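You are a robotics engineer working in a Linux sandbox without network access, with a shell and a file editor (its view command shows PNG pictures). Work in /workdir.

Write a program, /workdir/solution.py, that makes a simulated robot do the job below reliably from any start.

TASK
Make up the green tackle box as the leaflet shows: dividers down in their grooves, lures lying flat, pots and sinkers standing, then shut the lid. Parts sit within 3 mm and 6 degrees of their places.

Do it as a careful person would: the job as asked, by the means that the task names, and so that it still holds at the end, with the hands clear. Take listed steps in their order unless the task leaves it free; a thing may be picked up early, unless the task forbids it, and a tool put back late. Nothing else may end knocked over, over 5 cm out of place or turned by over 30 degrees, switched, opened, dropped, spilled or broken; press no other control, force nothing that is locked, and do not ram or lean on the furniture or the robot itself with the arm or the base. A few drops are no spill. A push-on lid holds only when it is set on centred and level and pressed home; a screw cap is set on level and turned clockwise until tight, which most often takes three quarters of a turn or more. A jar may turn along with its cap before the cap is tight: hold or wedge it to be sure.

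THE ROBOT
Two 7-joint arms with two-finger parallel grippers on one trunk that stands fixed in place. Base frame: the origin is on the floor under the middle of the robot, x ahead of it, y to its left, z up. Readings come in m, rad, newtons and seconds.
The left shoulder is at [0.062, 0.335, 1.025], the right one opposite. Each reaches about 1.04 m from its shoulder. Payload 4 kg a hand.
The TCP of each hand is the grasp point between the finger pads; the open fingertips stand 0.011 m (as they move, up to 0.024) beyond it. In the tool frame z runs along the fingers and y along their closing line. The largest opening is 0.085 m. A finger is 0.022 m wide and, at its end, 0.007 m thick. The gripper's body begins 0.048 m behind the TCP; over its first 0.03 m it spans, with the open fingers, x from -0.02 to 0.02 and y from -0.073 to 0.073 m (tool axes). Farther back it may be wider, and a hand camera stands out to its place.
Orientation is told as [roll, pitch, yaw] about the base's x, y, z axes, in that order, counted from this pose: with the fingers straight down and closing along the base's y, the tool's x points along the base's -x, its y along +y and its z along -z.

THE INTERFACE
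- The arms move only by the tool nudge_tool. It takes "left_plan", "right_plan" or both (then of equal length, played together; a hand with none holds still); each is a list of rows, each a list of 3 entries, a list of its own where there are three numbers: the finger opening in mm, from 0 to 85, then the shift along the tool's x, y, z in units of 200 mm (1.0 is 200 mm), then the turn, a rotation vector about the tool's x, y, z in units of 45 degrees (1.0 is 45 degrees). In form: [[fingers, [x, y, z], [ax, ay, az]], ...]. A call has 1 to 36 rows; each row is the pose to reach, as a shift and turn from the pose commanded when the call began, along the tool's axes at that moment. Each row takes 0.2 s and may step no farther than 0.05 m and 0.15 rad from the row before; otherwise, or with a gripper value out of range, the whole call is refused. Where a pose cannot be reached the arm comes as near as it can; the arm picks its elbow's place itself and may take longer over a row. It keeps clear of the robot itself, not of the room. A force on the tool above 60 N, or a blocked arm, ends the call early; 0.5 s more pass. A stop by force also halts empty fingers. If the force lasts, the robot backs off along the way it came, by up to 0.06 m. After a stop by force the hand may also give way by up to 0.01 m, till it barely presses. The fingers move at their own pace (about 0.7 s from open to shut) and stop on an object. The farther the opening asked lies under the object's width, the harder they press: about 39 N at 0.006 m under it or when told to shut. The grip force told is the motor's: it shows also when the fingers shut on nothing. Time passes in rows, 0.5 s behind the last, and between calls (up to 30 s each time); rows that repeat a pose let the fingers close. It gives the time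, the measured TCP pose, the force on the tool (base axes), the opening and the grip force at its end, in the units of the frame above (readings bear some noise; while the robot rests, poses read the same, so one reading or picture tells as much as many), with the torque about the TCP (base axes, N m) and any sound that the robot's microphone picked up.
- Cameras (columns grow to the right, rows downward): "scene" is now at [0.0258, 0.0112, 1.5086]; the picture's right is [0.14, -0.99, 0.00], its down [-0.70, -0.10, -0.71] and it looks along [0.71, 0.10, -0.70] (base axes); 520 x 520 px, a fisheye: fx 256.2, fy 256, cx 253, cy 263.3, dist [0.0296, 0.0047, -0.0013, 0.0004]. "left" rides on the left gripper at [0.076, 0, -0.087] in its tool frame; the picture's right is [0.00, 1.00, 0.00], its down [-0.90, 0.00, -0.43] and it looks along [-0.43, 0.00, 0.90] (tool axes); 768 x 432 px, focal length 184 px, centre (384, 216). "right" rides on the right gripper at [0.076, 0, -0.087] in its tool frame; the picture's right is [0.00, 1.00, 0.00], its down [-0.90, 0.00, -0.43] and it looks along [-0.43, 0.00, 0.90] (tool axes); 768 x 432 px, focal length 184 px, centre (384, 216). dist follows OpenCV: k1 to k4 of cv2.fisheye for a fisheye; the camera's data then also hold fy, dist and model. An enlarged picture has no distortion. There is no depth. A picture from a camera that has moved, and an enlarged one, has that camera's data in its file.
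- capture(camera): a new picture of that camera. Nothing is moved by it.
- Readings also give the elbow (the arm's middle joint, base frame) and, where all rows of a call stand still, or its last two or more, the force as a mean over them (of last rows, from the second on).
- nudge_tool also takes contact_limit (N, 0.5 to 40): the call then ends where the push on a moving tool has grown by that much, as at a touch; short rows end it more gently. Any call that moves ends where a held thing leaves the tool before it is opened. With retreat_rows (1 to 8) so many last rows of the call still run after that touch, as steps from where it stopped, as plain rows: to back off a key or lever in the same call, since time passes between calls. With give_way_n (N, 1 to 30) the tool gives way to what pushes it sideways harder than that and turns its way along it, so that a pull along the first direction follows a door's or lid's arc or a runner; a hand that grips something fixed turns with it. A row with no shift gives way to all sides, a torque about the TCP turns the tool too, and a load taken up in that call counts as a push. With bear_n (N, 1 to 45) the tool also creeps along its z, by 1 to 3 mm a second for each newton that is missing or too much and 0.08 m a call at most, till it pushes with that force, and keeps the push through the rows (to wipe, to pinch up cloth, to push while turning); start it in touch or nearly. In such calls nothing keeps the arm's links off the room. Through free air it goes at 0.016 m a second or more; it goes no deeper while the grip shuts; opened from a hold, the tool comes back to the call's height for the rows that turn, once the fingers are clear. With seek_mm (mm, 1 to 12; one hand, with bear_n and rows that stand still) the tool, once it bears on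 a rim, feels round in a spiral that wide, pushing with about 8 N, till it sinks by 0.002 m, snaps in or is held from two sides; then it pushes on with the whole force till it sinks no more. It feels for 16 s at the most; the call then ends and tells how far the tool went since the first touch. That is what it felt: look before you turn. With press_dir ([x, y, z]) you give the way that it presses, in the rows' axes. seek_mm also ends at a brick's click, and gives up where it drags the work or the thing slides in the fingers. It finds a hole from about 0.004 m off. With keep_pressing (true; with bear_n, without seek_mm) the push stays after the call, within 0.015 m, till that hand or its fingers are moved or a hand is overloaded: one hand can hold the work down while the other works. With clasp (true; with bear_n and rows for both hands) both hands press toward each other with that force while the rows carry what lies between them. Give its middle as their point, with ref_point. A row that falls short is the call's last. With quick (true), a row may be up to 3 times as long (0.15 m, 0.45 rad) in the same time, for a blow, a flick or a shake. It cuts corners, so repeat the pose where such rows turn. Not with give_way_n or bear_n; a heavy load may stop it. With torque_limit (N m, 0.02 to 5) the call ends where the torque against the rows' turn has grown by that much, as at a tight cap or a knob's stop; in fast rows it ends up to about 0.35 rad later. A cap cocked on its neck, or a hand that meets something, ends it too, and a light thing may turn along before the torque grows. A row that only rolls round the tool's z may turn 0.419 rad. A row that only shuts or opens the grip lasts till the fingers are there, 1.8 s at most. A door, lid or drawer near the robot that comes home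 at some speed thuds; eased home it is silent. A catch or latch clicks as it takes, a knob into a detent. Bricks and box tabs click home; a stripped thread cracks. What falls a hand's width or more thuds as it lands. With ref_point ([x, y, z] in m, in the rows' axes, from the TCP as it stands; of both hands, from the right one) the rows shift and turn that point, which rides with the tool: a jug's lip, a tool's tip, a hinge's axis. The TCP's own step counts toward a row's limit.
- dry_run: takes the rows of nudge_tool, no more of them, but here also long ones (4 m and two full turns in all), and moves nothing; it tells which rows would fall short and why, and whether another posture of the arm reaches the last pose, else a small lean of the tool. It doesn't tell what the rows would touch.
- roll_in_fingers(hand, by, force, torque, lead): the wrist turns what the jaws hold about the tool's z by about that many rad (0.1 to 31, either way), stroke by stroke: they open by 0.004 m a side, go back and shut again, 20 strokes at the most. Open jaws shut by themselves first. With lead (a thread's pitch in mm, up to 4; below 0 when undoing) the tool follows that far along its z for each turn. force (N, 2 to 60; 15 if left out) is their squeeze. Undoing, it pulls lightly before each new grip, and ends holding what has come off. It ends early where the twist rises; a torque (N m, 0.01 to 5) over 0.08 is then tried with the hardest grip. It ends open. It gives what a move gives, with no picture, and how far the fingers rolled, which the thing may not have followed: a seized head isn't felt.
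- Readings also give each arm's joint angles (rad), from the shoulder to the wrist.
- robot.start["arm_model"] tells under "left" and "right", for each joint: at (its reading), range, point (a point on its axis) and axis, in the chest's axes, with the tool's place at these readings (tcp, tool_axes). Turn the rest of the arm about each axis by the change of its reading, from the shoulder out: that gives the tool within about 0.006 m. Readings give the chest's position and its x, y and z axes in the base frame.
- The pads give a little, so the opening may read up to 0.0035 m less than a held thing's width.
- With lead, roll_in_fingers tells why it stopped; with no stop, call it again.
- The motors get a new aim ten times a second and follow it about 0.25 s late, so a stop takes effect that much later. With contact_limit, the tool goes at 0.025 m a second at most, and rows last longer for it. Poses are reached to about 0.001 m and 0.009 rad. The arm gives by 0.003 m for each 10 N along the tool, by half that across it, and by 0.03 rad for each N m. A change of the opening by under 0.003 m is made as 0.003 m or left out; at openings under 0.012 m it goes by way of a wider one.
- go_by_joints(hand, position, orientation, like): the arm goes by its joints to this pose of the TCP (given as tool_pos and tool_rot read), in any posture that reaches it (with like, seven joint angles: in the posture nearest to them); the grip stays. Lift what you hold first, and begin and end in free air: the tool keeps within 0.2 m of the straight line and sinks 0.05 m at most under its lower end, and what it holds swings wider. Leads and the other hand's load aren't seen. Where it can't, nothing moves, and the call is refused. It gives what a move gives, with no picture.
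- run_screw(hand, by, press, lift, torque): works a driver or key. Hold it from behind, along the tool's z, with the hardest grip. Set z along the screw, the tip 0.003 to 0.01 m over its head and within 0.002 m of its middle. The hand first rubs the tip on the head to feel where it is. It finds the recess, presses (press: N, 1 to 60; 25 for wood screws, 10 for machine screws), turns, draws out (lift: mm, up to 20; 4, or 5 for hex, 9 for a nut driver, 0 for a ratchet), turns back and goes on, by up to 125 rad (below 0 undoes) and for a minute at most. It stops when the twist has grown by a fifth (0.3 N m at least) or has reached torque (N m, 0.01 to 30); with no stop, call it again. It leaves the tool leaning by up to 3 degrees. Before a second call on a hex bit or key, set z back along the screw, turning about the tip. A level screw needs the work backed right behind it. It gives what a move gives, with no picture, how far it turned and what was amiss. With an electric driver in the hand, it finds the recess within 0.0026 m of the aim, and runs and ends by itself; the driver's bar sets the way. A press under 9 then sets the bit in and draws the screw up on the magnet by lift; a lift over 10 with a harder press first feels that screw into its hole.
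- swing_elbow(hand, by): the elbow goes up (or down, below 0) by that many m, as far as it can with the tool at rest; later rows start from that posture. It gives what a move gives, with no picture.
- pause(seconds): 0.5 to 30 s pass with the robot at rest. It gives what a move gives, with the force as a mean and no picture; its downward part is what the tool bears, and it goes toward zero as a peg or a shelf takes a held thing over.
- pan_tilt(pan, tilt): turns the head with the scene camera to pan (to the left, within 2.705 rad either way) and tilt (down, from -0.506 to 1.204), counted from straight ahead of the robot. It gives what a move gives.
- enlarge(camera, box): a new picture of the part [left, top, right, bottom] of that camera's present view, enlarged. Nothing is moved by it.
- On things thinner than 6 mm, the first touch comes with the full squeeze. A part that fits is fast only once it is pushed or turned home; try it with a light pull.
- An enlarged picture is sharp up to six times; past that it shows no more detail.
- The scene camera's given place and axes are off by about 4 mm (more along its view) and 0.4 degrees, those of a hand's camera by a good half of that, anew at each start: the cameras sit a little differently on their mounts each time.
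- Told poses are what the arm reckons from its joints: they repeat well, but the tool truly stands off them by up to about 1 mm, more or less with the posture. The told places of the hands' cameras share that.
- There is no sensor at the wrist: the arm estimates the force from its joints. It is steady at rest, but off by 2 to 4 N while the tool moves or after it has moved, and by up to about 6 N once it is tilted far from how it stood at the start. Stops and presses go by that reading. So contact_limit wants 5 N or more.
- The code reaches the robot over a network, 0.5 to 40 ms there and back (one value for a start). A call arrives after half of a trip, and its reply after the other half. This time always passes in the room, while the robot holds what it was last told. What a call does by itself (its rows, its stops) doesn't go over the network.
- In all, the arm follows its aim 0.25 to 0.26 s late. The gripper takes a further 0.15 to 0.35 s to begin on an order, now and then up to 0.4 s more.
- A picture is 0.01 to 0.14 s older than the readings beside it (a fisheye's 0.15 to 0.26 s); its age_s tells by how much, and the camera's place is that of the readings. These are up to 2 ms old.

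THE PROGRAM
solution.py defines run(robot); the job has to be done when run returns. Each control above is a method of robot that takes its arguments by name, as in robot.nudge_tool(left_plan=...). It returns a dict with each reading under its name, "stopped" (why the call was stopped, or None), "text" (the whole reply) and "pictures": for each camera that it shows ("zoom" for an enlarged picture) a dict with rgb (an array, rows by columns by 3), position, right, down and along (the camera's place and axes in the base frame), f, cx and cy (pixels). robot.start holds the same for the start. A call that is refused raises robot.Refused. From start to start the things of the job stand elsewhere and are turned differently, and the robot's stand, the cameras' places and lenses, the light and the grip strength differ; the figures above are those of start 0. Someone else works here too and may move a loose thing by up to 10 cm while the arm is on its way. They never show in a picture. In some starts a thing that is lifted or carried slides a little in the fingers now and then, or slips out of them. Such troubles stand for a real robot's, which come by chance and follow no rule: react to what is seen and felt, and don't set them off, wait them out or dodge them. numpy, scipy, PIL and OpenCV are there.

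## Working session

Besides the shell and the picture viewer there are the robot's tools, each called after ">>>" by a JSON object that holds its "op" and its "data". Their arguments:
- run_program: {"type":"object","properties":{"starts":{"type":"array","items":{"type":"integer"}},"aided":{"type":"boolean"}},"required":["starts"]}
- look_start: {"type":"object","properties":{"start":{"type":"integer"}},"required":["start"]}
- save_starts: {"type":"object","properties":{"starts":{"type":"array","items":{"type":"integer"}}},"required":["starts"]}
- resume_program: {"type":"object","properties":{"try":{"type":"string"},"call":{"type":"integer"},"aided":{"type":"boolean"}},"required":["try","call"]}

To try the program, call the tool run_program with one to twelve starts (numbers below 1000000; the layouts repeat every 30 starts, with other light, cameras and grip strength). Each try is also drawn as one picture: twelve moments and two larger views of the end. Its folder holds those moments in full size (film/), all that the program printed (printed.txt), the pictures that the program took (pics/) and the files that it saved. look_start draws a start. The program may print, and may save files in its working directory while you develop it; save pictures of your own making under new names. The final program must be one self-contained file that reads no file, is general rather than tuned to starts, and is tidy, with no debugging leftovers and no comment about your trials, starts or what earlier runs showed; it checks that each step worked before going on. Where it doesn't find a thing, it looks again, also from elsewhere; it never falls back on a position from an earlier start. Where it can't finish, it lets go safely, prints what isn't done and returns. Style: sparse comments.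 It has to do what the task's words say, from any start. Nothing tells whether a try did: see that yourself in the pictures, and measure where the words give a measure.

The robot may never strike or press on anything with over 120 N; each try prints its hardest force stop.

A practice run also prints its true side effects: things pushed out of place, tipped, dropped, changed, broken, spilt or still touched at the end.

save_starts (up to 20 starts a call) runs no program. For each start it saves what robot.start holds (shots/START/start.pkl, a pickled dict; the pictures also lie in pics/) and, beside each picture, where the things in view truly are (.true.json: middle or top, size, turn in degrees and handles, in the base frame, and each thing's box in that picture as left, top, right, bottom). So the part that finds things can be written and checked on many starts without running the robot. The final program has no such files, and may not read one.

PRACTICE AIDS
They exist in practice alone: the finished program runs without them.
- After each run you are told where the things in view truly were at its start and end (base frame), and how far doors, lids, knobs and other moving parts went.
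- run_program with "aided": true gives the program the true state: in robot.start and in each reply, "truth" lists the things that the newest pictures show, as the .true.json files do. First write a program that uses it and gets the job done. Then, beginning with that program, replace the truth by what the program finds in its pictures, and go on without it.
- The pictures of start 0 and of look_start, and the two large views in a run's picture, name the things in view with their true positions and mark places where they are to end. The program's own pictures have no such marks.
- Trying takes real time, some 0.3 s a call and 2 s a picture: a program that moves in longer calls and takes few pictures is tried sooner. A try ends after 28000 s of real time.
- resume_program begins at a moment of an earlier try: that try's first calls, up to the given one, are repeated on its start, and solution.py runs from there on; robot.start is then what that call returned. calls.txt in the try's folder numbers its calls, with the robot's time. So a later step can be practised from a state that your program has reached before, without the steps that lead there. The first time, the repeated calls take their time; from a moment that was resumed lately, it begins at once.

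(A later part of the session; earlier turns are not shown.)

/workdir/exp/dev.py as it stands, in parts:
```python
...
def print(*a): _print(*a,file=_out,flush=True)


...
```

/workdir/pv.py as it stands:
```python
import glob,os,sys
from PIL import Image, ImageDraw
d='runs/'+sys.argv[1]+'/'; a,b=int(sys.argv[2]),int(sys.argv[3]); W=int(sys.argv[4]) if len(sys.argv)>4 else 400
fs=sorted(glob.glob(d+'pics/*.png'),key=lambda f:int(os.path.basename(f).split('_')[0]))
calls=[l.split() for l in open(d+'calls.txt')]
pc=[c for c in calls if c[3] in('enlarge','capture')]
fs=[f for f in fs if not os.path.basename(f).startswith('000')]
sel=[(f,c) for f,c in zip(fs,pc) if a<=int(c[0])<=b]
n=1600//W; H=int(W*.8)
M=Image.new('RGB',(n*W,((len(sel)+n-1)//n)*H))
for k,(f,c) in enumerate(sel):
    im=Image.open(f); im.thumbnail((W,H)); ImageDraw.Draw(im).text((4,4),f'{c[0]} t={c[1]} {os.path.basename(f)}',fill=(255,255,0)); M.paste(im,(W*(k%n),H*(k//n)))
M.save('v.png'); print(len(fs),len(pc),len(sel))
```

```bash
cd /workdir && cat src/b_arm.py | sed -n 1,45p; cat src/d_rig.py
```

```text
# ---------------------------------------------------------------- the arms

PARKED = np.array([0.0, 0.0, 0.0, 1.45, 0.0, 1.6, 0.0])


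def tip_depth(opening):
    """How far the fingertips stand beyond the TCP; both in mm."""
    return float(np.interp(opening, [0, 10, 30, 50, 70, 85], [24.4, 24.3, 23.4, 20.9, 16.3, 10.7]))


def gripper(opening):
    w, tip = opening / 2, tip_depth(opening)
    out, back = (np.interp(opening, [0, 10, 30, 50, 85], at) for at in ([56, 58, 60.5, 63, 63], [64, 67, 72, 77, 88]))
    parts = []
    for s in (-1, 1):
        outer, inner = rods(np.array([[0, s * (w + 24.5), tip - 50], [0, s * (w + 7), tip - 44]]) * MM,
                            np.array([[0, s * out, -back], [0, s * 13.2, -78]]) * MM, 6.2 * MM)
        outer[3], inner[3] = 7.5 * MM, 13.5 * MM
        parts += [block((-11, 11), (s * w, s * (w + 6.5)), (tip - 37.5, tip)),
                  block((-7.5, 7.5), (s * w, s * (w + 13)), (tip - 48, tip - 6)),
                  block((-7.5, 7.5), (s * w, s * (w + 21)), (tip - 50, tip - 34)), outer, inner]
    return np.array(parts + [
        block((-8, 8), (-out, out), (-90, -back), 6.5),
        block((-38, 38), (-42, 42), (-240, -85), 2),
        block((-20, 20), (-42, 42), (-85, -68), 2),
        block((-54, -30), (-30, 30), (-121, -78), 3),
        block((63, 97), (-16, 16), (-116, -79), 3),
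        block((0, 75), (-46, 46), (-176, -123), 3)])


class Chain:
    """Kinematics of one arm, for many postures at once."""

    def __init__(self, start, hand):
        model = start["arm_model"][hand]
        axes, chest = np.array(start["chest axes"]), np.array(start["chest position"])
        self.zero, self.limits = np.array(model["at"]), np.array(model["range"])
        self.points = np.array(model["point"]) @ axes + chest
        self.axes = unit(np.array(model["axis"]) @ axes)
        self.tool = pose(np.array(model["tcp"]) @ axes + chest, (np.array(model["tool_axes"]) @ axes).T)
        self.skews = [np.cross(np.eye(3), axis) for axis in self.axes]

    def forward(self, q):


# ---------------------------------------------------------------- the robot

class Trouble(Exception):
    """A step didn't go as planned."""


class Blocked(Trouble):
    """The arm can't get to a posture."""


def finger_lines(opening):
    """Sharp edges of both fingers, in the tool's frame."""
    lines = np.array([[(11, 1.6, -33), (11, 1.6, -6)], [(11, 6.7, -32), (11, 6.7, -14)],
                      [(-11, 0.1, -28), (-11, 0.1, -7)], [(7.5, 9.2, -6.7), (7.5, 11, -6.7)],
                      [(11, 0.6, -3), (11, 6, -3)]]) + [0, opening / 2, tip_depth(opening)]
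    return [(line * [1, s, 1] * MM, ANY) for s in (-1, 1) for line in lines]


class Rig:
    """Moves the arms and takes pictures."""

    def __init__(self, robot):
        self.robot, self.now = robot, robot.start
        self.chains = {hand: Chain(robot.start, hand) for hand in HANDS}
        self.asked = {hand: min(85.0, self.width(hand)) for hand in HANDS}
        self.mounts = {hand: inverse(self.tool(hand)) @ View(robot.start["pictures"][hand]).camera for hand in HANDS}
        self.head = None

    def tool(self, hand):
        return pose(self.now[hand + "_tool_pos"],
                    Rotation.from_euler("xyz", self.now[hand + "_tool_rot"]).as_matrix() @ DOWN)

    def joints(self, hand):
        return np.array(self.now[hand + "_joint angles"])

    def width(self, hand):
        return self.now[hand + "_width"] / MM

    def follow(self, hand, poses, touch=None):
        """One row for each pose; tells whether it ended at a touch of so many newtons."""
        steps = inverse(self.tool(hand)) @ np.array(poses)
        rows = [[float(self.asked[hand]), (step[:3, 3] / 0.2).tolist(),
                 (Rotation.from_matrix(step[:3, :3]).as_rotvec() / (45 * DEG)).tolist()] for step in steps]
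        try:
            self.now = self.robot.nudge_tool(**{hand + "_plan": rows}, **({"contact_limit": touch} if touch else {}))
        except self.robot.Refused as refusal:
            raise Trouble(str(refusal))
        stopped = self.now["stopped"]
        if stopped and not (touch and "as was asked" in stopped):
            raise Trouble(stopped)
        return bool(stopped)

    def slide(self, hand, T, stride=0.02, touch=None):
        start = self.tool(hand)
        way, spin = T[:3, 3] - start[:3, 3], Rotation.from_matrix(T[:3, :3] @ start[:3, :3].T).as_rotvec()
        if np.linalg.norm(spin) > 40 * DEG:
            raise Trouble("the hand would have to turn too far")
        rows = int(min(36, 1 + max(np.linalg.norm(way) / stride, np.linalg.norm(spin) / 0.12)))
        return self.follow(hand, [pose(start[:3, 3] + way * s, turn(spin * s) @ start[:3, :3])
                                  for s in np.arange(1, rows + 1) / rows], touch)

    def nudge(self, hand, by, stride=0.02, touch=None):
        return self.slide(hand, shifted(self.tool(hand), by), stride, touch)

    def approach(self, hand, T, stride=0.02):
        if self.slide(hand, T, stride, touch=10) or np.linalg.norm(self.now[hand + "_force"]) > 14:
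            raise Trouble("something is in the fingers' way")

    def settle(self, hand, T, within=0.3 * MM):
        """Goes to T and works off what friction in the joints leaves over."""
        for _ in range(5):
            miss = apply(self.tool(hand), Z * 0.024) - apply(T, Z * 0.024)
            if np.linalg.norm(miss * [1, 1, 0.5]) < within and apart(self.tool(hand), T)[1] < 0.5 * DEG:
                return
            self.approach(hand, T)
        if apart(self.tool(hand), T)[0] > 2 * MM:
            raise Trouble("the arm falls short")

    def grip(self, hand, opening):
        self.asked[hand] = min(opening, 85)
        self.follow(hand, [self.tool(hand)])
        return self.width(hand)

    def swing(self, hand, q, halvings=3):
        T = self.chains[hand].forward(q)[0][0]
        try:
            self.now = self.robot.go_by_joints(
                hand=hand, position=T[:3, 3].tolist(), like=q.tolist(),
                orientation=Rotation.from_matrix(T[:3, :3] @ DOWN).as_euler("xyz").tolist())
        except self.robot.Refused as refusal:
            if not halvings:
                raise Blocked(str(refusal))
            for stop in ((self.joints(hand) + q) / 2, q):
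                self.swing(hand, stop, halvings - 1)
        if self.now["stopped"]:
            raise Blocked(self.now["stopped"])

    def look(self, hand, points):
        """The hand camera's picture of the part of its view that holds the points."""
        camera = self.tool(hand) @ self.mounts[hand]
        local = apply(inverse(camera), points)
        size = np.array([768, 432])
        pixels = np.clip(size / 2 + 183.5 * local[:, :2] / np.maximum(local[:, 2:], 0.01), 0, size)
        half = size * np.clip((np.ptp(pixels, axis=0) / size).max() / 2, 1 / 12, 0.49)
        middle = np.clip((pixels.min(0) + pixels.max(0)) / 2, half, size - half)
        reply = self.robot.enlarge(camera=hand, box=np.rint([middle - half, middle + half]).astype(int).ravel().tolist())
        return View(reply["pictures"]["zoom"], camera, placed(self.tool(hand), gripper(self.width(hand))))

    def calibrate(self, hand):
        """How well the hand's camera shows the fingers, and how it sits on its mount by that."""
        sights, mount = [], self.mounts[hand]
        for opening in (85, 20):
            width = self.grip(hand, opening)
            view = self.look(hand, apply(self.tool(hand), corners((-11, 11), (-width / 2 - 22, width / 2 + 22), (-20, 30))))
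            view.camera, view.blockers = mount, view.blockers[:0]
            sights.append((view, finger_lines(width)))
        moves = shifts(5 * MM, mount[:3, 0], mount[:3, 1]) + shifts(9 * MM, mount[:3, 2])
        fine = [move / 4 for move in moves] + turns(0.1 * DEG, X, Y) + turns(0.4 * DEG, Z)
        T, quality = max((fit(fit(pose(Z * start * MM), sights, moves)[0], sights, fine) for start in range(-12, 13, 3)),
                         key=lambda f: f[1])
        return quality, inverse(T) @ mount

    def overlook(self, place, half):
        """The scene camera's picture of what lies round a place."""
        if self.head is None:
            self.now = self.robot.pan_tilt(pan=0.0, tilt=0.9)
            self.head = self.robot.capture(camera="scene")["pictures"]["scene"]
        head = self.head
        x, y, z = (np.dot(place - head["position"], head[k]) for k in ("right", "down", "along"))
        angle = np.arctan2(np.hypot(x, y), z)
        middle = [head["cx"], head["cy"]] + unit(np.array([x, y])) * head["f"] * angle * (1 + head["dist"][0] * angle ** 2)
        box = np.clip(np.rint([middle - half, middle + half]), 0, len(head["rgb"]))
        return View(self.robot.enlarge(camera="scene", box=box.astype(int).ravel().tolist())["pictures"]["zoom"])
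```

```bash
cd /workdir && sed -n 330,470p src/e_plan.py; cat src/bb_things.py
```

```text
            if np.isfinite(strain[best]):
                found[hand] = Stance(strain[best] + price[k], hand, hold, poses[k], openings[k], lifts[k], q[best])
        return found

    def puts(self, kind, hold, targets, fixed):
        boxed = self.world.off_box(targets[0, :3, 3]) < 0
        margin = {"divider": 6.5, "sinker": 4}.get(kind.form, 2) if boxed else 9
        return self.stances(hold, pose(boxed * hold.drop * Z) @ targets, (margin,), fixed, kind.body)

    def move(self, thing, choices, holds):
        """The cheapest stances in which one hand takes a thing and puts it down, or None.

        Each choice is a stack of poses to put it in; a later one counts only if the earlier ones fail.
        """
        kind, fixed, picks = thing.kind, self.world.obstacles(thing), {}
        poses = spun(thing.T, 15 if kind.round else 180 if kind is DIVIDER else 360)
        first = np.array([hold.price + lean_price(poses @ hold.tool).min() for hold in holds])
        for targets in choices:
            bounds = first + [lean_price(targets @ hold.tool).min() for hold in holds]
            best, least = None, np.inf
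            for k in np.argsort(bounds, kind="stable"):
                if bounds[k] >= least - (1.5 if len(holds) > 100 else 0):
                    break
                if k not in picks:
                    picks[k] = self.stances(holds[k], poses, (17, 9, 4), fixed, kind.body, slanted=True)
                puts = self.puts(kind, holds[k], targets, fixed) if picks[k] else {}
                for hand in (hand for hand in puts if hand in picks[k]):
                    price = holds[k].price + picks[k][hand].price + puts[hand].price
                    if price < least:
                        best, least = Move(price, thing, picks[k][hand], puts[hand]), price
            if best:
                return best

    def fits(self, thing, stance):
        """Whether the fingers still have room where the thing has turned out to be."""
        path = np.array([shifted(thing.T @ stance.hold.tool, share * stance.lift) for share in (0, 0.15, 0.35)])
        return clearance(placed(path, gripper(stance.opening)), self.world.obstacles(thing)).min() > -0.3 * MM

    def pack(self, thing, slot):
        return self.move(thing, [self.world.releases(slot)], packing_holds(thing.kind)) if thing.fit else None

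    def relay(self, thing, slot=None):
        """A move that stands a thing in the open, or at least lays it there; or None."""
        choices = itertools.chain(() if slot is None else self.stations(thing, slot), self.rests(thing))
        return self.move(thing, choices, packing_holds(thing.kind) + all_holds(thing.kind))

    def overturn(self, lure):
        """A move that stands a lure on its head, leaning so far that it falls onto its other side; or None."""
        leans = [turn(Y * angle * DEG) for angle in (120, 114, 106)]
        leans = [pose(-Z * (lure.kind.cloud @ rot[2]).min(), rot) for rot in leans]
        return self.move(lure, [spots @ lean for lean in leans for spots in self.clearings(lure, 2)], all_holds(lure.kind))

    def undrawn(self):
        """A planner for the box where it stood before it was drawn."""
        return self.supposing(box=shifted(self.world.box, -self.world.drawn))

    def ahead(self, slot, loose=()):
        """A planner for the time when a slot's turn has come."""
        seats = [inverse(self.world.box) @ self.world.seat(before) for before in range(slot)]
        return self.supposing(loose=list(loose), packed=dict(enumerate(seats)))

    def gets(self, thing):
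        """Whether a thing can be picked up when its turn has come, even if the lid hangs a little lower."""
        slot = self.world.seating(thing)[0]
        then = self.ahead(slot, [thing]).supposing(lid=self.world.lid + 6 * DEG)
        return bool(then.pack(thing, slot) or not self.world.racked(thing) and then.relay(thing))

    def reaches(self, slot):
        kind, fixed = LEAFLET[slot][0], self.world.obstacles()
        return any(self.puts(kind, hold, self.world.releases(slot), fixed) for hold in packing_holds(kind))

    def shortfall(self):
        """How many steps of filling and shutting the box are out of reach, or nearly so."""
        far = self.supposing(box=shifted(self.world.box, 0.015 * X))
        return sum(not far.ahead(slot).reaches(slot) for slot in range(len(LEAFLET))) + (not far.lid_way())

    def hindered(self, box):
        """The things that keep the box from going to a place, and those that it would keep the hands from there."""
        then, in_way = self.supposing(box=box), self.in_way(box)
        return in_way + [thing for thing in self.world.loose
                         if thing not in in_way and then.world.off_box(thing.place) < 0.17 and not then.gets(thing)]

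    def berth(self):
        """The shift to the handiest place for the box near this one."""
        best, least = None, np.inf
        for box in [self.world.box] + self.box_places(-X, LEEWAY):
            if len(self.in_way(box)) < least:
                bother = 3 * self.supposing(box=box).shortfall() + len(self.hindered(box))
                if bother < least:
                    best, least = box, bother
        return (best - self.world.box)[:3, 3]

    def shove(self, thing, seat):
        """A stance from which the fingers pinch a thing and slide it to a seat, or None."""
        fixed, found = self.world.obstacles(thing), []
        spins = spun(pose(), 15 if thing.kind.round else 360)
        for hold, margin in itertools.product(sliding_holds(thing.kind), (7, 3.5)):
            free = clearance(placed(seat @ spins @ hold.tool, gripper(min(85, hold.width + margin))), fixed) > 0.2 * MM
            for stance in self.stances(hold, thing.T @ spins[free], (margin,), fixed).values() if free.any() else ():
                found.append(stance._replace(price=stance.price + hold.price - margin / 3))
        return cheapest(found)

    def clearings(self, thing, most=4):
        """Clear places on the table, the handiest first, each in all headings."""
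        spots = grid(np.arange(self.world.front + 0.09, 0.66, 0.03), np.arange(-0.4, 0.37, 0.04), [TABLE + 0.02])
        boxes = [self.world.box, self.undrawn().world.box, *self.world.reserved]
        fixed = np.vstack([self.supposing(box=T).world.obstacles(thing) for T in boxes])
        gap = clearance(rods(spots, spots + 0.15 * Z, 0)[:, None], fixed, 0.11)
        price = np.linalg.norm(spots[:, :2] - [0.47, 0], axis=1) - 5 * gap + 0.5 * np.linalg.norm(spots - thing.place, axis=1)
        kept = []
        for k in np.argsort(price):
            if gap[k] > 0.045 and all(np.linalg.norm(spots[k] - spot) > 0.1 for spot in kept):
                kept.append(spots[k])
        return [spun(flat_pose(*spot[:2]), 30) for spot in kept[:most]]

    def without(self, *things):
        return self.supposing(loose=[other for other in self.world.loose if other not in things])

    def stations(self, thing, slot):
        """Stacks of poses on the table from which a thing can go straight to a slot."""
        for poses in self.clearings(thing, 12):
            if handy := [T for T in poses[:1 if thing.kind.round else None] if self.without(thing).pack(Thing(thing.kind, T), slot)]:
                yield poses if thing.kind.round else np.array(handy)

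    def rests(self, thing):
        """Stacks of poses in which to put a thing on the table: standing, or else lying so that it can be stood up next."""
        kind, clearings = thing.kind, self.clearings(thing)
        standing = [np.vstack([spots, spots @ kind.flip]) if thing.flipped else spots for spots in clearings]
        lying = [spots @ kind.fallen for spots in clearings if kind.fallen is not None]
        yield from standing
        for poses in lying[:2]:
            if handy := [T for T in poses if self.without(thing).move(Thing(kind, T), standing[:1], all_holds(kind))]:
                yield np.array(handy)
        yield from lying

    def touch(self, T, holds, margin, without=None):
        """The best stance at something that isn't to be lifted, or None."""
        fixed = self.world.obstacles(without)
        return cheapest(stance._replace(price=stance.price + hold.price) for hold in holds
                        for stance in self.stances(hold, T[None], (margin,), fixed).values())



# ---------------------------------------------------------------- the things (sizes in mm)

# A shape is a list of convex pieces: points, and the mix of colours that drops across their outline.
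ANY, BRIGHT, GREEN = np.zeros(3), np.ones(3) / 3, np.array([-0.5, 1.0, 0.0])
FLOOR, RIM, ROW, PITCH = 4.0, 34.0, 29.5, 24.0
HINGE = np.array([0, 62.5, 34.5]) * MM
LID_LENGTH, LID_SHUT, LID_STOP = 123.0, 2 * DEG, 125 * DEG
LURE_PROFILE = np.array([(0.1, -0.5), (0.6, -0.27), (0.92, -0.04), (1, 0.17), (0.88, 0.34), (0.56, 0.46), (0.14, 0.5)])


def corners(x, y, z):
    return grid(np.atleast_1d(x), np.atleast_1d(y), np.atleast_1d(z)) * MM


def lathe(profile):
    angle = np.arange(36) * 10 * DEG
    return np.vstack([np.stack([r * np.cos(angle), r * np.sin(angle), z + 0 * angle], 1) for r, z in profile]) * MM


def groove(number):
    return -120 + PITCH * number


WALLS = [((-123, 123), (-60.5, -57.5)), ((-123, 123), (57.5, 60.5)), ((-120, 120), (-1.5, 1.5)),
         ((-123, -120), (-57.5, 57.5)), ((120, 123), (-57.5, 57.5)), ((22.5, 25.5), (1.5, 57.5))]
BOX_SHAPE = [(corners(x, y, RIM), GREEN) for x, y in WALLS]
BOX_BODY = np.array([block((-123, 123), (-60, 60), (0, FLOOR))] + [block(x, y, (0, RIM)) for x, y in WALLS]
                    + [block((groove(k) - 3.45, groove(k) + 3.45), y, (0, RIM))
                       for k in range(1, 10) for y in ((-57.5, -54.5), (-4.5, 4.5), (54.5, 57.5))])
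BOX_OUTSIDE = block((-123, 123), (-61, 64), (0, RIM))
LID_FRAME = [((-123, -119), (-LID_LENGTH, -2)), ((119, 123), (-LID_LENGTH, -2)), ((-123, 123), (-LID_LENGTH, -119))]
LID_SHAPE = ([(corners(x, y, (-0.5, 2.5)), np.array([-1.0, 1.0, 0.0])) for x, y in LID_FRAME]
             + [(corners((-22, 22), (-132, -120), (-8, 3)), np.array([1.0, 0.0, -1.0]))])
LID_OPAQUE = np.array([block(x, y, (-0.5, 2.5)) for x, y in LID_FRAME] + [block((-22, 22), (-133, -118), (-9, 4))])
LID_BODY = np.array([block((-123, 123), (-60, 0), (-0.5, 3), 1), block((-122, 122), (1 - LID_LENGTH, -60), (-0.5, 3), 4),
                     block((-22, 22), (-133, -118), (-9, 4), 4)])
RACK_SLOTS = [pose((0.034 * (k - 2.5), 0, 6 * MM)) for k in range(6)]
RACK_SHAPE = [(corners((-98, 98), (-22, 22), (0, 16)), np.array([1.0, 0.0, -1.0]))]
RACK_BODY = np.array([block((-98, 98), (-22, 22), (0, 6))]
                     + [block(np.clip([x - 12, x + 12], -98, 98), (-22, 22), (0, 16)) for x in range(-102, 103, 34)])
CARD_SIZE, CARD_LEAN = (420, 300), pose(rot=turn(Y * 29 * DEG))
CARD_SHAPE = [(apply(CARD_LEAN, corners(0, (-210, 210), (0, 300))), BRIGHT)]
CARD_BODY = np.vstack([placed(CARD_LEAN, block((0, 10), (-210, 210), (0, 300), 8)),
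                       block((140, 200), (-210, 210), (0, 262), 8), block((70, 140), (-210, 210), (0, 125), 8)])


class Kind:
    """One sort of part. It stands on its origin; a lure's head is at +x, a divider is thin along x."""

    def __init__(self, name, form, shape, body, width, hue=None):
        self.name, self.form, self.shape, self.width, self.hue = name, form, shape, width, hue
        self.body = np.array(body)
        self.cloud = np.vstack([cloud for cloud, _ in shape])
        self.middle = (self.cloud.min(0) + self.cloud.max(0)) / 2
        self.height = self.cloud[:, 2].max()
        self.round = form in ("pot", "sinker")
        fall, axis = {"divider": (90, 1.25), "pot": (90, 14), "sinker": (101, 7.3), "lure": (0, 0)}[form]
        tipped = turn(Y * fall * DEG)
        self.fallen = pose(Z * axis * MM - tipped @ self.middle, tipped) if fall else None
        self.flip = pose(self.middle) @ pose(rot=turn(X * np.pi)) @ pose(-self.middle)
        self.rests = [(pose(), 0)] + [(self.fallen, 0.02)] * bool(fall) + [(self.flip, 0.05)] * (form == "pot")


def divider():
    """Its two lower corners are cut, to lead it into the grooves."""
    tops = [corners((-1.25, 1.25), y, 29.5) for y in (-27.5, 27.5)]
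    cuts = [np.vstack([corners((-1.25, 1.25), s * 25.2, 0), corners((-1.25, 1.25), s * 27.5, 2.3)]) for s in (-1, 1)]
    shape = [(np.vstack(tops), BRIGHT), (np.vstack(tops + cuts), ANY)] + [(piece, ANY) for piece in tops + cuts]
    return Kind("divider", "divider", shape, [block((-1.25, 1.25), (-27.5, 27.5), (0.5, 29.5))], 2.5, (25, 65))


def lure(name, length, width, height, cue, hue):
    cloud = lathe(LURE_PROFILE)[:, [2, 0, 1]] * [length + 1.5, width / 2, height / 2] + Z * (height / 2 - 0.2) * MM
    body = [block((-length / 2, 0), (-0.42 * width, 0.42 * width), (1, height - 1)),
            block((0, length / 2), (-width / 2, width / 2), (0.5, height))]
    return Kind(name, "lure", [(cloud, np.array(cue))], body, width, hue)


def pot(name, cue, hue):
    shape = [(lathe([(14, 19), (14, 25), (13.3, 26)]), np.array(cue)), (lathe([(12.6, 0), (13, 1), (13.2, 19), (14, 25)]), ANY)]
    body = [placed(T, block((-13.3, 13.3), (-7.4, 7.4), (0.5, 26)))[0] for T in spun(pose(), 120)]
    return Kind(name, "pot", shape, body, 28, hue)


DIVIDER = divider()
SINKER = Kind("sinker", "sinker",
              [(lathe([(8, 0), (8, 7), (7.6, 11), (6.6, 16), (5.4, 19.5), (4.1, 22)]), ANY), (lathe([(4.1, 22)]), BRIGHT)],
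              [block((-r, r), (-r, r), (0.5, top)) for r, top in ((7, 17), (4.6, 22.5), (2.4, 27))], 14)
POPPER = lure("white popper", 78, 22, 17, (1, 0, 0), None)
CRANK = lure("orange crank", 54, 24, 17, (0.8, 0, -0.5), (12, 64))
MINNOW = lure("green minnow", 78, 20, 16, (0, 0.8, -0.5), (58, 120))
RED = pot("red bead pot", (1, -1, 0), (-20, 14))
YELLOW = pot("yellow shot pot", (0.5, 0.5, -1), (42, 68))
BLUE = pot("blue swivel pot", (-1, 0, 1), (195, 240))
KINDS = (POPPER, CRANK, MINNOW, RED, YELLOW, BLUE, DIVIDER, SINKER)

# The leaflet: kind, row (+1 at the hinge) and the groove number at the part's middle.
LEAFLET = [(DIVIDER, 1, 4), (DIVIDER, 1, 8), (DIVIDER, 1, 9), (DIVIDER, -1, 1), (DIVIDER, -1, 3), (DIVIDER, -1, 6),
           (CRANK, -1, 4.5), (POPPER, -1, 8), (MINNOW, 1, 2),
           (YELLOW, 1, 5), (BLUE, 1, 7), (RED, -1, 2), (SINKER, 1, 8.5), (SINKER, 1, 9.53), (SINKER, -1, 0.47)]
STAGES = (range(6), range(6, 9), range(9, 15))


class Thing:
    """A part and its pose. It is sure once a hand's camera has seen it there.

    A lure may be rolled off its flat (None until that is known), or flipped: not showing its upper side.
    """

    def __init__(self, kind, T, quality=0.0, sure=False):
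        self.kind, self.T, self.quality, self.sure = kind, T, quality, sure
        self.rolled, self.flipped = None, False

    @property
    def place(self):
        return apply(self.T, self.kind.middle)

    @property
    def tilt(self):
        return np.arccos(np.clip(self.T[2, 2], -1, 1))

    @property
    def upright(self):
        return self.tilt < 2 * DEG

    @property
    def fit(self):
        """Whether it can go into its seat the way up it is."""
        return self.upright and not self.flipped

    def around(self, margin):
        """The corners of a box that holds it with a margin."""
        return apply(self.T, grid(*zip(self.kind.cloud.min(0) - margin, self.kind.cloud.max(0) + margin)))


def lid_pose(box, angle):
    return box @ pose(HINGE, turn(-X * angle))
```

```bash
cd /workdir && python pv.py 069_start302 383 395 800; cat exp/dev.py; cat exp/init.py; cat runs/069_start302/pics/439_zoom.json
```

```text
607 607 3


import pickle, inspect, traceback, time
LOG = []
class Spy:
    """dev only: keeps pictures with readings and truth"""
    def __init__(s, robot):
        s.r = robot; s.start = robot.start; s.Refused = robot.Refused; s.last = robot.start; s.tag = ''; s.truth = robot.start.get('truth'); s.n = 0
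        if not all(h in s.start['pictures'] for h in HANDS):
            s.start = dict(s.start, pictures={h: robot.capture(camera=h)['pictures'][h] for h in HANDS})
    def __getattr__(s, name):
        def call(**kw):
            r = getattr(s.r, name)(**kw); s.n += 1
            if r.get('truth'): s.truth = r['truth']
            if name in ('enlarge', 'capture'):
                p = dict(list(r['pictures'].values())[0]); p['rgb'] = cv2.imencode('.png', p['rgb'])[1] if 'look_round' in str([f.function for f in inspect.stack(0)[:4]]) else cv2.imencode('.jpg', p['rgb'],[1,95])[1]
                f = sys._getframe(1); chain = []
                while f and len(chain) < 4: chain.append(f.f_code.co_name); f = f.f_back
                LOG.append(dict(pic=p, cam=kw['camera'], tag=s.tag, by=chain[1:], n=s.n, read={k: v for k, v in s.last.items() if k not in ('pictures', 'text', 'truth', 'arm_model')}, truth=r.get('truth')))
            else:
                s.last = r
                extra = [l for l in r['text'].split('\n') if not l.startswith(('stops so far','t:', 'left', 'right', 'chest', 'head', 'truth'))]
                if extra: print('   [%d %.0fs] %s' % (s.n, r['t'], ' | '.join(extra).replace('the force on the tool changed by as much as was asked','touch').split('; the commanded')[0][:140]))
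            return r
        return call
    def save(s): pickle.dump(LOG, open('log.pkl', 'wb'))
    def things(s, name): return [t for t in s.truth if name in t['name']]
import sys

_fit=fit
def fit(T, sights, moves, blockers=()):
    r=_fit(T, sights, moves, blockers)
    if LOG and LOG[-1].get('cam','scene')!='scene' and len(sights)==1:
        LOG[-1].setdefault('fits',[]).append(dict(T0=T,T=r[0],q=r[1],camera=sights[0][0].camera,blockers=[np.float32(b) for b in blockers],shape=[k.name for k in KINDS if k.shape is sights[0][1]] or sights[0][1]))
    return r

_print=print; _out=open('log.txt','w')
def print(*a): _print(*a,file=_out,flush=True)


def report(robot, job):
    robot.capture(camera='scene'); tr=robot.truth
    if not tr or job.world.box is None: return
    t=[t for t in tr if t['name'].endswith('tackle box')][0]
    B=job.world.box.copy(); B[:3,3]=[*t['centre'][:2],TABLE]
    out=[]
    for u in tr:
        p=apply(inverse(B),u['centre'])/MM
        if not any(k.name in u['name'] for k in KINDS) or 'holder' in u['name']: continue
        e=min([(p[:2]-[groove(n),r*ROW] for k,r,n in LEAFLET if k.name in u['name'])][0],key=np.linalg.norm)
        out.append(f"{u['name'].split()[1][:5]} {e[0]:.0f},{e[1]:.0f},z{p[2]:.0f},t{u['tilt']}"+(f",y{(u['yaw']-t['yaw']+90)%180-90:.0f}" if 'lure' in u['name'] else ''))
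    print('END',' | '.join(out))

def brief(a,job):
    w=job.world
    if isinstance(a,Thing): return f"{a.kind.name}@{np.round(a.place,3)}"+(f" box{np.round(apply(inverse(w.box),a.place)/MM)}" if w.off_box(a.place)<0.03 else '')+('' if a.upright else f' tilt{np.arccos(np.clip(a.T[2,2],-1,1))/DEG:.0f}')
    if isinstance(a,Stance): return f"{a.hand} p{a.price:.1f} w{a.hold.width} o{a.opening} lean{np.arccos(-(a.T@a.hold.tool)[2,2].clip(-1,1))/DEG:.0f}"
    if isinstance(a,np.ndarray) and a.size<4: return str(np.round(a,3))
    if isinstance(a,(int,str)): return str(a)
    return ''
def trace(cls,name,after=None):
    f=getattr(cls,name)
    def g(self,*a,**k):
        spy=self.rig.robot
        if not after: print(f"[{spy.n} {spy.last['t']:.0f}s] {name}",*[brief(x,self) for x in a])
        if name in('take','flatten'): spy.tag=a[0].kind.name
        r=f(self,*a,**k)
        if after: after(self,r,*a)
        return r
    setattr(cls,name,g)
for n in 'fetch turn_over survey confirm search inspect take put set_down coax shove prepare flatten draw_box lower_lid latch make_room clear check withdraw'.split(): trace(Job,n)
def truth_of(job,kind,place):
    c=[t for t in job.rig.robot.truth or [] if kind.name in t['name'] and 'holder' not in t['name']]
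    return min(c,key=lambda t:np.linalg.norm(place-t['centre']),default=None)
def a_see(job,r,thing,*a):
    t=truth_of(job,thing.kind,thing.place)
    print(f"      see q{thing.quality:.2f}",*([np.round((thing.place-t['centre'])[:2]/MM,1),f"t{t['tilt']}"] if t else []))
trace(Job,'see',a_see)
trace(Job,'see_roll',lambda job,r,*a:print(f'      roll {r/DEG:.1f}'))
_grip=Rig.grip
def grip(self,hand,opening):
    r=_grip(self,hand,opening)
    if sys._getframe(1).f_code.co_name=='pinch' and self.now[hand+'_grip_force']>0: print(f"      pinch {opening:.1f}->{r:.1f} {self.now[hand+'_grip_force']:.0f}N",np.round(self.now[hand+'_force']))
    return r
Rig.grip=grip
def a_book(job,r,thing,*a):
    w=job.world; s=min([s for s in range(15) if LEAFLET[s][0] is thing.kind],key=lambda s:apart(w.seat(s),thing.T)[0]); D=inverse(w.seat(s))@thing.T
    if w.off_box(thing.place)<0: print('      book',s,np.round(D[:3,3]/MM,1),round(np.arcsin(D[1,0])/DEG,1)*(not thing.kind.round),f'q{thing.quality:.2f}','LOOSE' if thing in w.loose else '')
trace(Job,'book',a_book)
def a_survey(job,r):
    w=job.world
    if not any('world0' in e for e in LOG): LOG.append(dict(world0=dict(front=w.front,wall=w.wall,box=w.box,lid=w.lid,rack=w.rack,cards=w.cards,loose=[(t.kind.name,t.T) for t in w.loose])))
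trace(Job,'survey',a_survey)
trace(Job,'take_stock',lambda job,r,*a:print('      stock',r,'missing',[k.name for k in job.world.missing().elements()],'lid',job.world.lid and round(job.world.lid/DEG),' '.join(f'{t.kind.name[:3]}{t.quality:.2f}' for t in job.world.loose if t.kind is not DIVIDER)))
_look_round=Job.look_round
def look_round(self,place,region,*a):
    v=_look_round(self,place,region,*a); w=self.world
    LOG.append(dict(round=[(x.camera,x.blockers) for x in v],place=place,truth=self.rig.robot.truth,tag='round',world=dict(front=w.front,wall=w.wall,box=w.box,lid=w.lid,rack=w.rack,cards=w.cards,packed=dict(w.packed),loose=[(t.kind.name,t.T,t.sure) for t in w.loose])))
    return v
Job.look_round=look_round
_locate=locate
def locate(kind,views,place,reach,world):
    t=time.time(); F=_locate(kind,views,place,reach,world)
    for r in F[:1]:
        u=truth_of(JOBS[-1],kind,r.place)
        print('      locate',kind.name,np.round(apply(inverse(world.box),r.place)/MM),f't{r.tilt/DEG:.0f} q{r.quality:.2f}',*(['err',np.round((r.place-u['centre'])/MM),f"t{u['tilt']}"] if u else []),f'{time.time()-t:.1f}s')
    if not F: print('      locate',kind.name,'-')
    return F
JOBS=[]
_init=Job.__init__
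def init(self,robot): _init(self,robot); JOBS.append(self)
Job.__init__=init
_step=Job.step
def step(self):
    if self.rig.robot.last['t']>TMAX: raise Stuck('dev time limit')
    return _step(self)
Job.step=step; TMAX=2400
_cal=Rig.calibrate
def cal(self,h):
    r=_cal(self,h); print('cal',h,round(r[0],2),(r[1][:3,3]/MM).round(1)); return r
Rig.calibrate=cal
_run=run
def run(robot):
    robot=Spy(robot)
    try:
        main(robot); report(robot,JOBS[-1])
    except Exception:
        print(traceback.format_exc())
    robot.save()
main=_run
_likeness=likeness
def likeness(a,b):
    r=_likeness(a,b); _out.write(f' like{r:.2f}'); return r
_approach=Rig.approach
def approach(self,hand,T,stride=0.02):
    try: return _approach(self,hand,T,stride)
    except Trouble:
        B=JOBS[-1].world.box; now=self.tool(hand)
        print('      blocked in',sys._getframe(1).f_code.co_name,'short',np.round((now-T)[:3,3]@B[:3,:3]/MM,1),'force',np.round(np.array(self.now[hand+'_force'])@B[:3,:3]),'tip',np.round(apply(inverse(B)@now,Z*tip_depth(self.width(hand))*MM)/MM,1),'w',round(self.width(hand),1)); raise
Rig.approach=approach
def init_from_truth(robot):
    job=Job(robot)
    for h in HANDS: job.calibrate(h)
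    job.survey(); robot.capture(camera='scene'); w=job.world; w.loose=[t for t in w.loose if not w.racked(t) and w.off_box(t.place)>0 and t.quality>0.6]
    t=[t for t in robot.truth if t['name'].endswith('tackle box')][0]; w.box[:2,3]=t['centre'][:2]
    for s,(k,r,n) in enumerate(LEAFLET):
        if any(k.name in u['name'] and np.linalg.norm(u['centre'][:2]-w.seat(s)[:2,3])<0.008 for u in robot.truth):
            w.packed[s]=inverse(w.box)@w.seat(s)
            if k.form=='lure':
                u=robot.things(k.name)[0]
                if np.cos(u['yaw']*DEG-yaw_of(w.box))<0: w.packed[s]=w.packed[s]@pose(rot=turn(Z*np.pi))
    job.prepared=True; print('packed',sorted(w.packed)); return job
def _run_rest(job):
    upset=False
    while not job.shut:
        try:
            if upset: job.regroup()
            upset=False; job.step()
        except Trouble as e: print('Looking again',e); job.count("x",None,16); upset=True
    job.withdraw()
{"position": [0.6835, 0.0458, 0.9251], "right": [0.5328, -0.8462, 0.0111], "down": [-0.7641, -0.4755, 0.4359], "along": [-0.3637, -0.2408, -0.8999], "f": 261.7, "cx": 452.4, "cy": 302.3, "age_s": 0.046}
```

View /workdir/v.png

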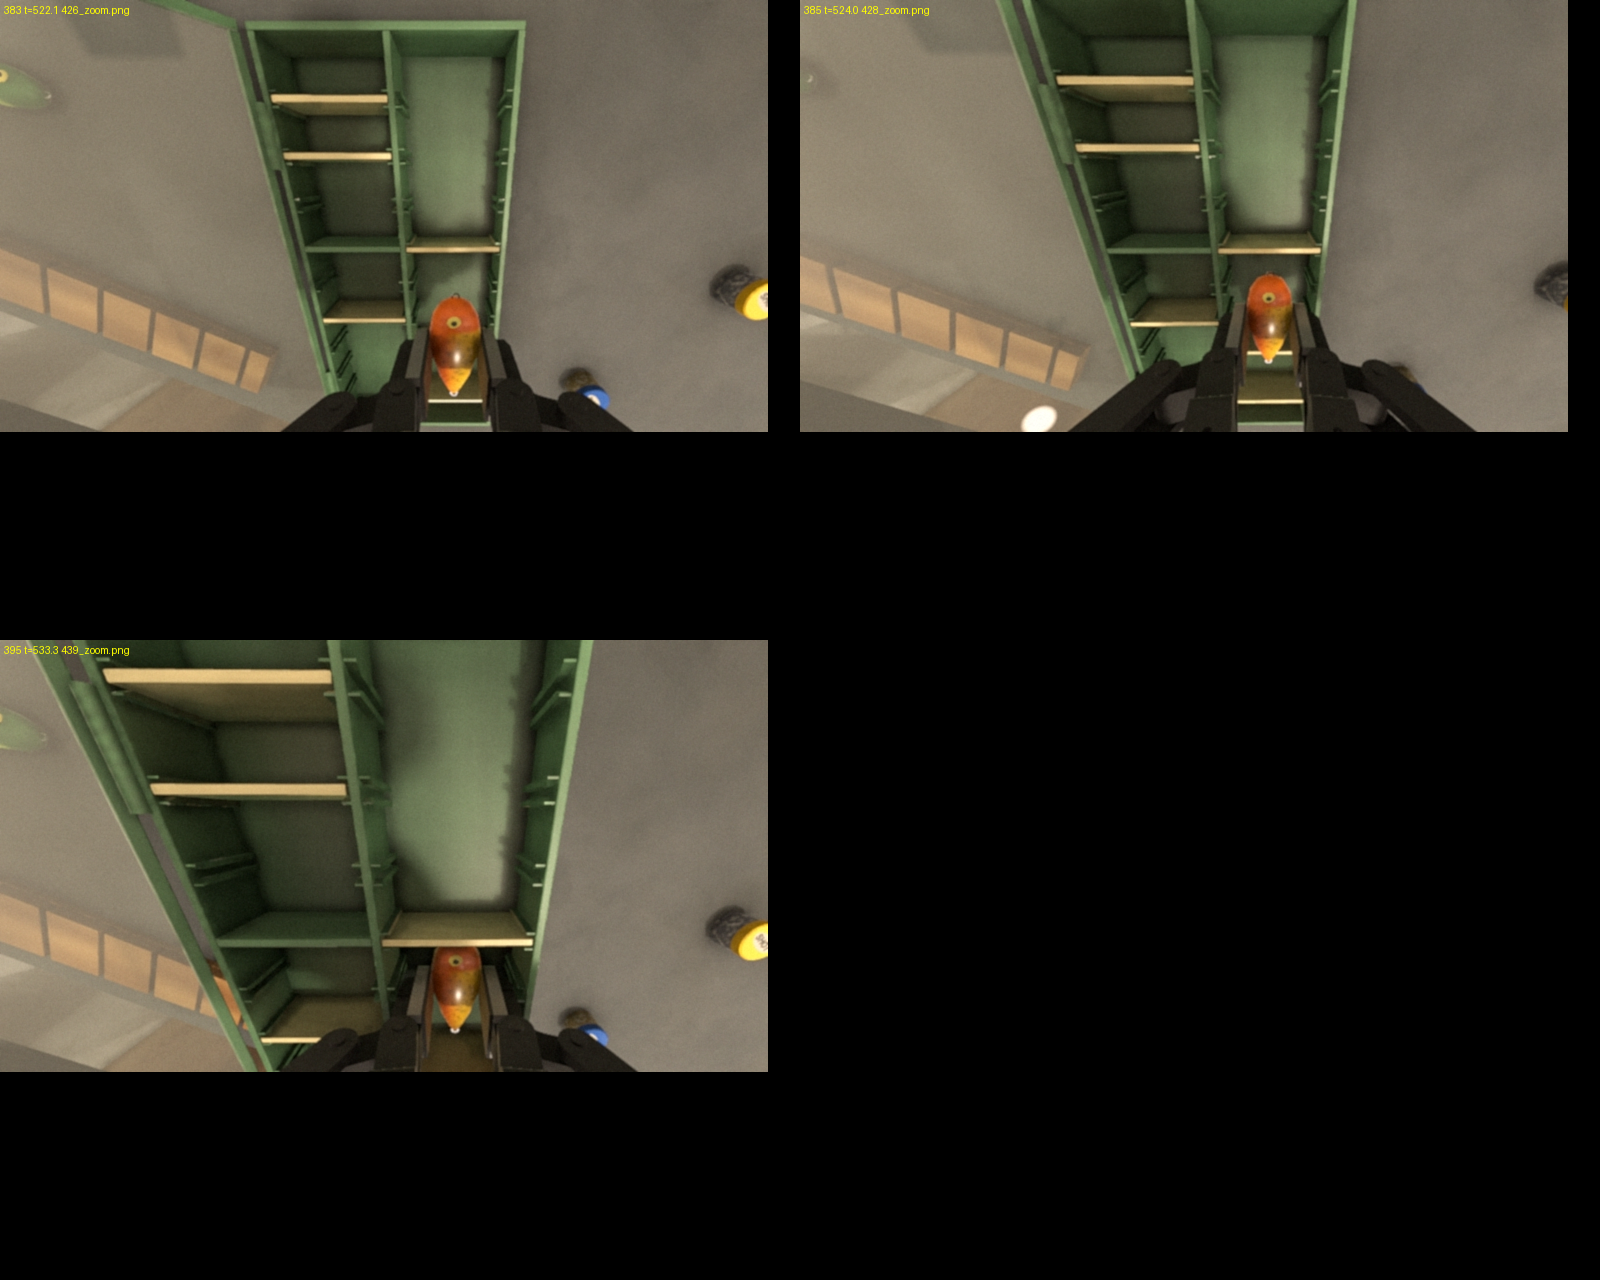

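```bash
cd /workdir && awk '$2>330 && $2<620' runs/069_start308/calls.txt | awk '{printf "%s:%s:%s ", $1,$2,substr($4,1,3)}'; python - <<'E'
import glob
from PIL import Image
fs=sorted(glob.glob('/workdir/runs/069_start308/film/*.png'))
print(fs)
E
```

```text
248:330.4:nud 249:331.2:nud 250:331.9:nud 251:333.2:nud 252:334.6:nud 253:335.7:nud 254:337.8:go_ 255:339.2:go_ 256:340.6:go_ 257:341.8:go_ 258:343.0:go_ 259:344.1:go_ 260:345.9:go_ 261:347.0:go_ 262:349.2:go_ 263:350.6:go_ 264:350.6:enl 265:352.6:nud 266:352.6:enl 267:353.5:nud 268:354.3:nud 269:355.0:nud 270:355.8:nud 271:356.5:nud 272:358.5:nud 273:359.7:nud 274:361.1:nud 275:362.2:nud 276:362.2:enl 277:362.3:enl 278:363.9:nud 279:366.3:go_ 280:368.0:go_ 281:368.0:enl 282:370.6:nud 283:370.6:enl 284:371.6:nud 285:372.3:nud 286:373.1:nud 287:373.8:nud 288:374.6:nud 289:375.9:nud 290:376.6:nud 291:378.5:nud 292:379.9:nud 293:381.0:nud 294:382.7:go_ 295:384.0:go_ 296:385.3:go_ 297:386.9:go_ 298:388.6:go_ 299:390.8:go_ 300:392.2:go_ 301:393.6:go_ 302:393.6:enl 303:395.6:nud 304:395.6:enl 305:396.4:nud 306:398.3:nud 307:399.6:nud 308:400.9:nud 309:402.1:nud 310:402.1:enl 311:402.2:enl 312:403.8:nud 313:408.1:go_ 314:409.8:go_ 315:409.8:enl 316:412.4:nud 317:412.4:enl 318:413.4:nud 319:414.2:nud 320:414.9:nud 321:415.6:nud 322:416.4:nud 323:417.8:nud 324:418.5:nud 325:419.3:nud 326:420.0:nud 327:420.8:nud 328:421.5:nud 329:422.9:nud 330:424.2:nud 331:425.3:nud 332:426.6:go_ 333:427.7:go_ 334:429.0:go_ 335:430.3:go_ 336:432.3:go_ 337:434.0:go_ 338:434.0:enl 339:436.0:nud 340:436.0:enl 341:436.8:nud 342:437.5:nud 343:438.3:nud 344:439.0:nud 345:439.7:nud 346:441.7:nud 347:442.9:nud 348:444.3:nud 349:445.4:nud 350:445.4:enl 351:445.5:enl 352:451.8:nud 353:461.6:go_ 354:465.1:go_ 355:465.1:enl 356:467.7:nud 357:467.7:enl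 358:468.7:nud 359:470.1:nud 360:471.9:nud 361:473.2:nud 362:474.4:nud 363:478.2:go_ 364:482.3:go_ 365:485.0:go_ 366:487.6:go_ 367:489.5:go_ 368:491.3:go_ 369:493.2:go_ 370:495.9:nud 371:497.2:nud 372:498.6:nud 373:499.9:nud 374:501.0:nud 375:501.1:enl 376:506.0:go_ 377:507.7:nud 378:511.8:go_ 379:511.8:enl 380:514.4:nud 381:514.4:enl 382:515.8:nud 383:516.9:nud 384:519.6:go_ 385:519.7:enl 386:519.7:enl 387:519.8:enl 388:519.8:enl 389:519.9:enl 390:520.0:enl 391:523.9:nud 392:529.8:go_ 393:529.9:enl 394:535.0:go_ 395:535.0:enl 396:540.2:go_ 397:540.3:enl 398:545.4:go_ 399:545.4:enl 400:545.5:enl 401:549.4:nud 402:558.6:go_ 403:558.6:enl 404:561.0:nud 405:561.0:enl 406:561.8:nud 407:562.6:nud 408:564.0:nud 409:565.3:nud 410:566.6:nud 411:567.8:nud 412:569.1:go_ 413:570.1:go_ 414:571.2:go_ 415:572.2:go_ 416:573.2:go_ 417:573.3:enl 418:575.2:nud 419:575.2:enl 420:576.0:nud 421:576.9:nud 422:577.6:nud 423:578.4:nud 424:579.1:nud 425:581.1:nud 426:582.3:nud 427:583.7:nud 428:584.8:nud 429:584.9:enl 430:585.0:enl 431:587.9:go_ 432:587.9:enl 433:588.0:enl 434:588.0:enl 435:588.1:enl 436:588.1:enl 437:588.2:enl 438:591.5:go_ 439:593.0:nud 440:595.8:go_ 441:595.9:enl 442:601.0:go_ 443:601.0:enl 444:606.2:go_ 445:606.2:enl 446:611.4:go_ 447:611.4:enl 448:615.6:go_ 449:615.6:enl ['/workdir/runs/069_start308/film/00_0s.png', '/workdir/runs/069_start308/film/01_47s.png', '/workdir/runs/069_start308/film/02_95s.png', '/workdir/runs/069_start308/film/03_144s.png', '/workdir/runs/069_start308/film/04_225s.png', '/workdir/runs/069_start308/film/05_346s.png', '/workdir/runs/069_start308/film/06_545s.png', '/workdir/runs/069_start308/film/07_711s.png', '/workdir/runs/069_start308/film/08_887s.png', '/workdir/runs/069_start308/film/09_1041s.png', '/workdir/runs/069_start308/film/10_1286s.png',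 '/workdir/runs/069_start308/film/11_1531s.png']
```

View /workdir/runs/069_start308/film.png

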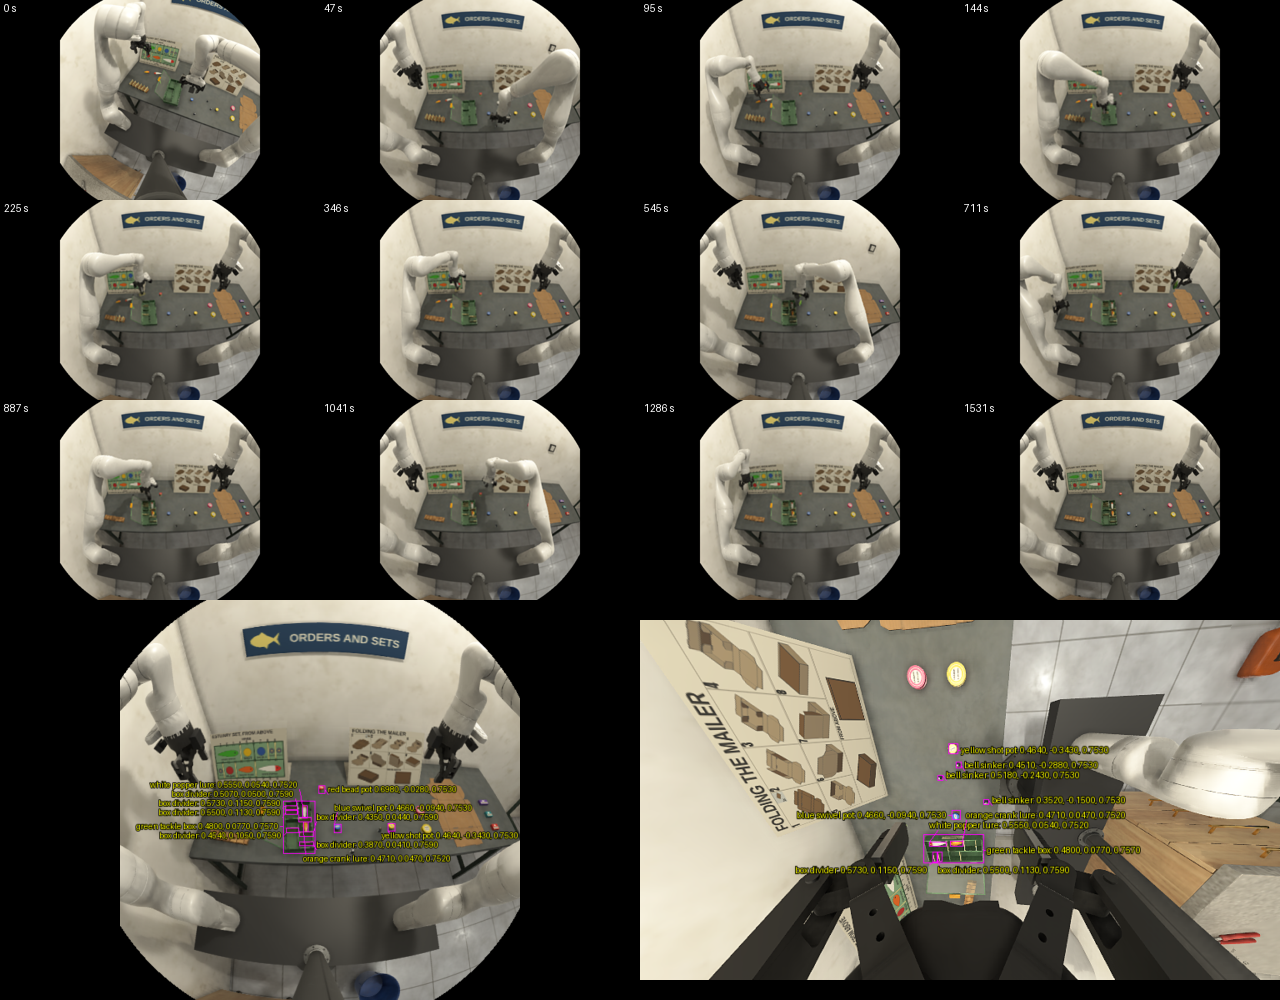

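```bash
cd /workdir && python pv.py 069_start308 355 431 320; awk '$2>580 && $2<720' runs/069_start308/calls.txt | awk '{printf "%s:%s:%s ", $1,$2,substr($4,1,3)}'
```

```text
283 283 22
425:581.1:nud 426:582.3:nud 427:583.7:nud 428:584.8:nud 429:584.9:enl 430:585.0:enl 431:587.9:go_ 432:587.9:enl 433:588.0:enl 434:588.0:enl 435:588.1:enl 436:588.1:enl 437:588.2:enl 438:591.5:go_ 439:593.0:nud 440:595.8:go_ 441:595.9:enl 442:601.0:go_ 443:601.0:enl 444:606.2:go_ 445:606.2:enl 446:611.4:go_ 447:611.4:enl 448:615.6:go_ 449:615.6:enl 450:620.8:go_ 451:620.8:enl 452:626.0:go_ 453:626.0:enl 454:631.1:go_ 455:631.2:enl 456:634.1:go_ 457:634.2:enl 458:639.3:go_ 459:639.3:enl 460:644.4:go_ 461:644.5:enl 462:649.6:go_ 463:649.7:enl 464:653.5:go_ 465:655.9:go_ 466:657.0:go_ 467:657.1:enl 468:662.2:go_ 469:662.2:enl 470:667.4:go_ 471:668.5:go_ 472:668.6:enl 473:673.7:go_ 474:673.8:enl 475:678.4:go_ 476:680.5:go_ 477:680.5:enl 478:685.7:go_ 479:685.8:enl 480:691.0:go_ 481:692.1:go_ 482:692.1:enl 483:697.3:go_ 484:697.4:enl 485:701.1:go_ 486:701.1:enl 487:706.3:go_ 488:706.3:enl 489:711.5:go_ 490:711.5:enl 491:714.1:go_ 492:719.2:go_ 493:719.3:enl 
```

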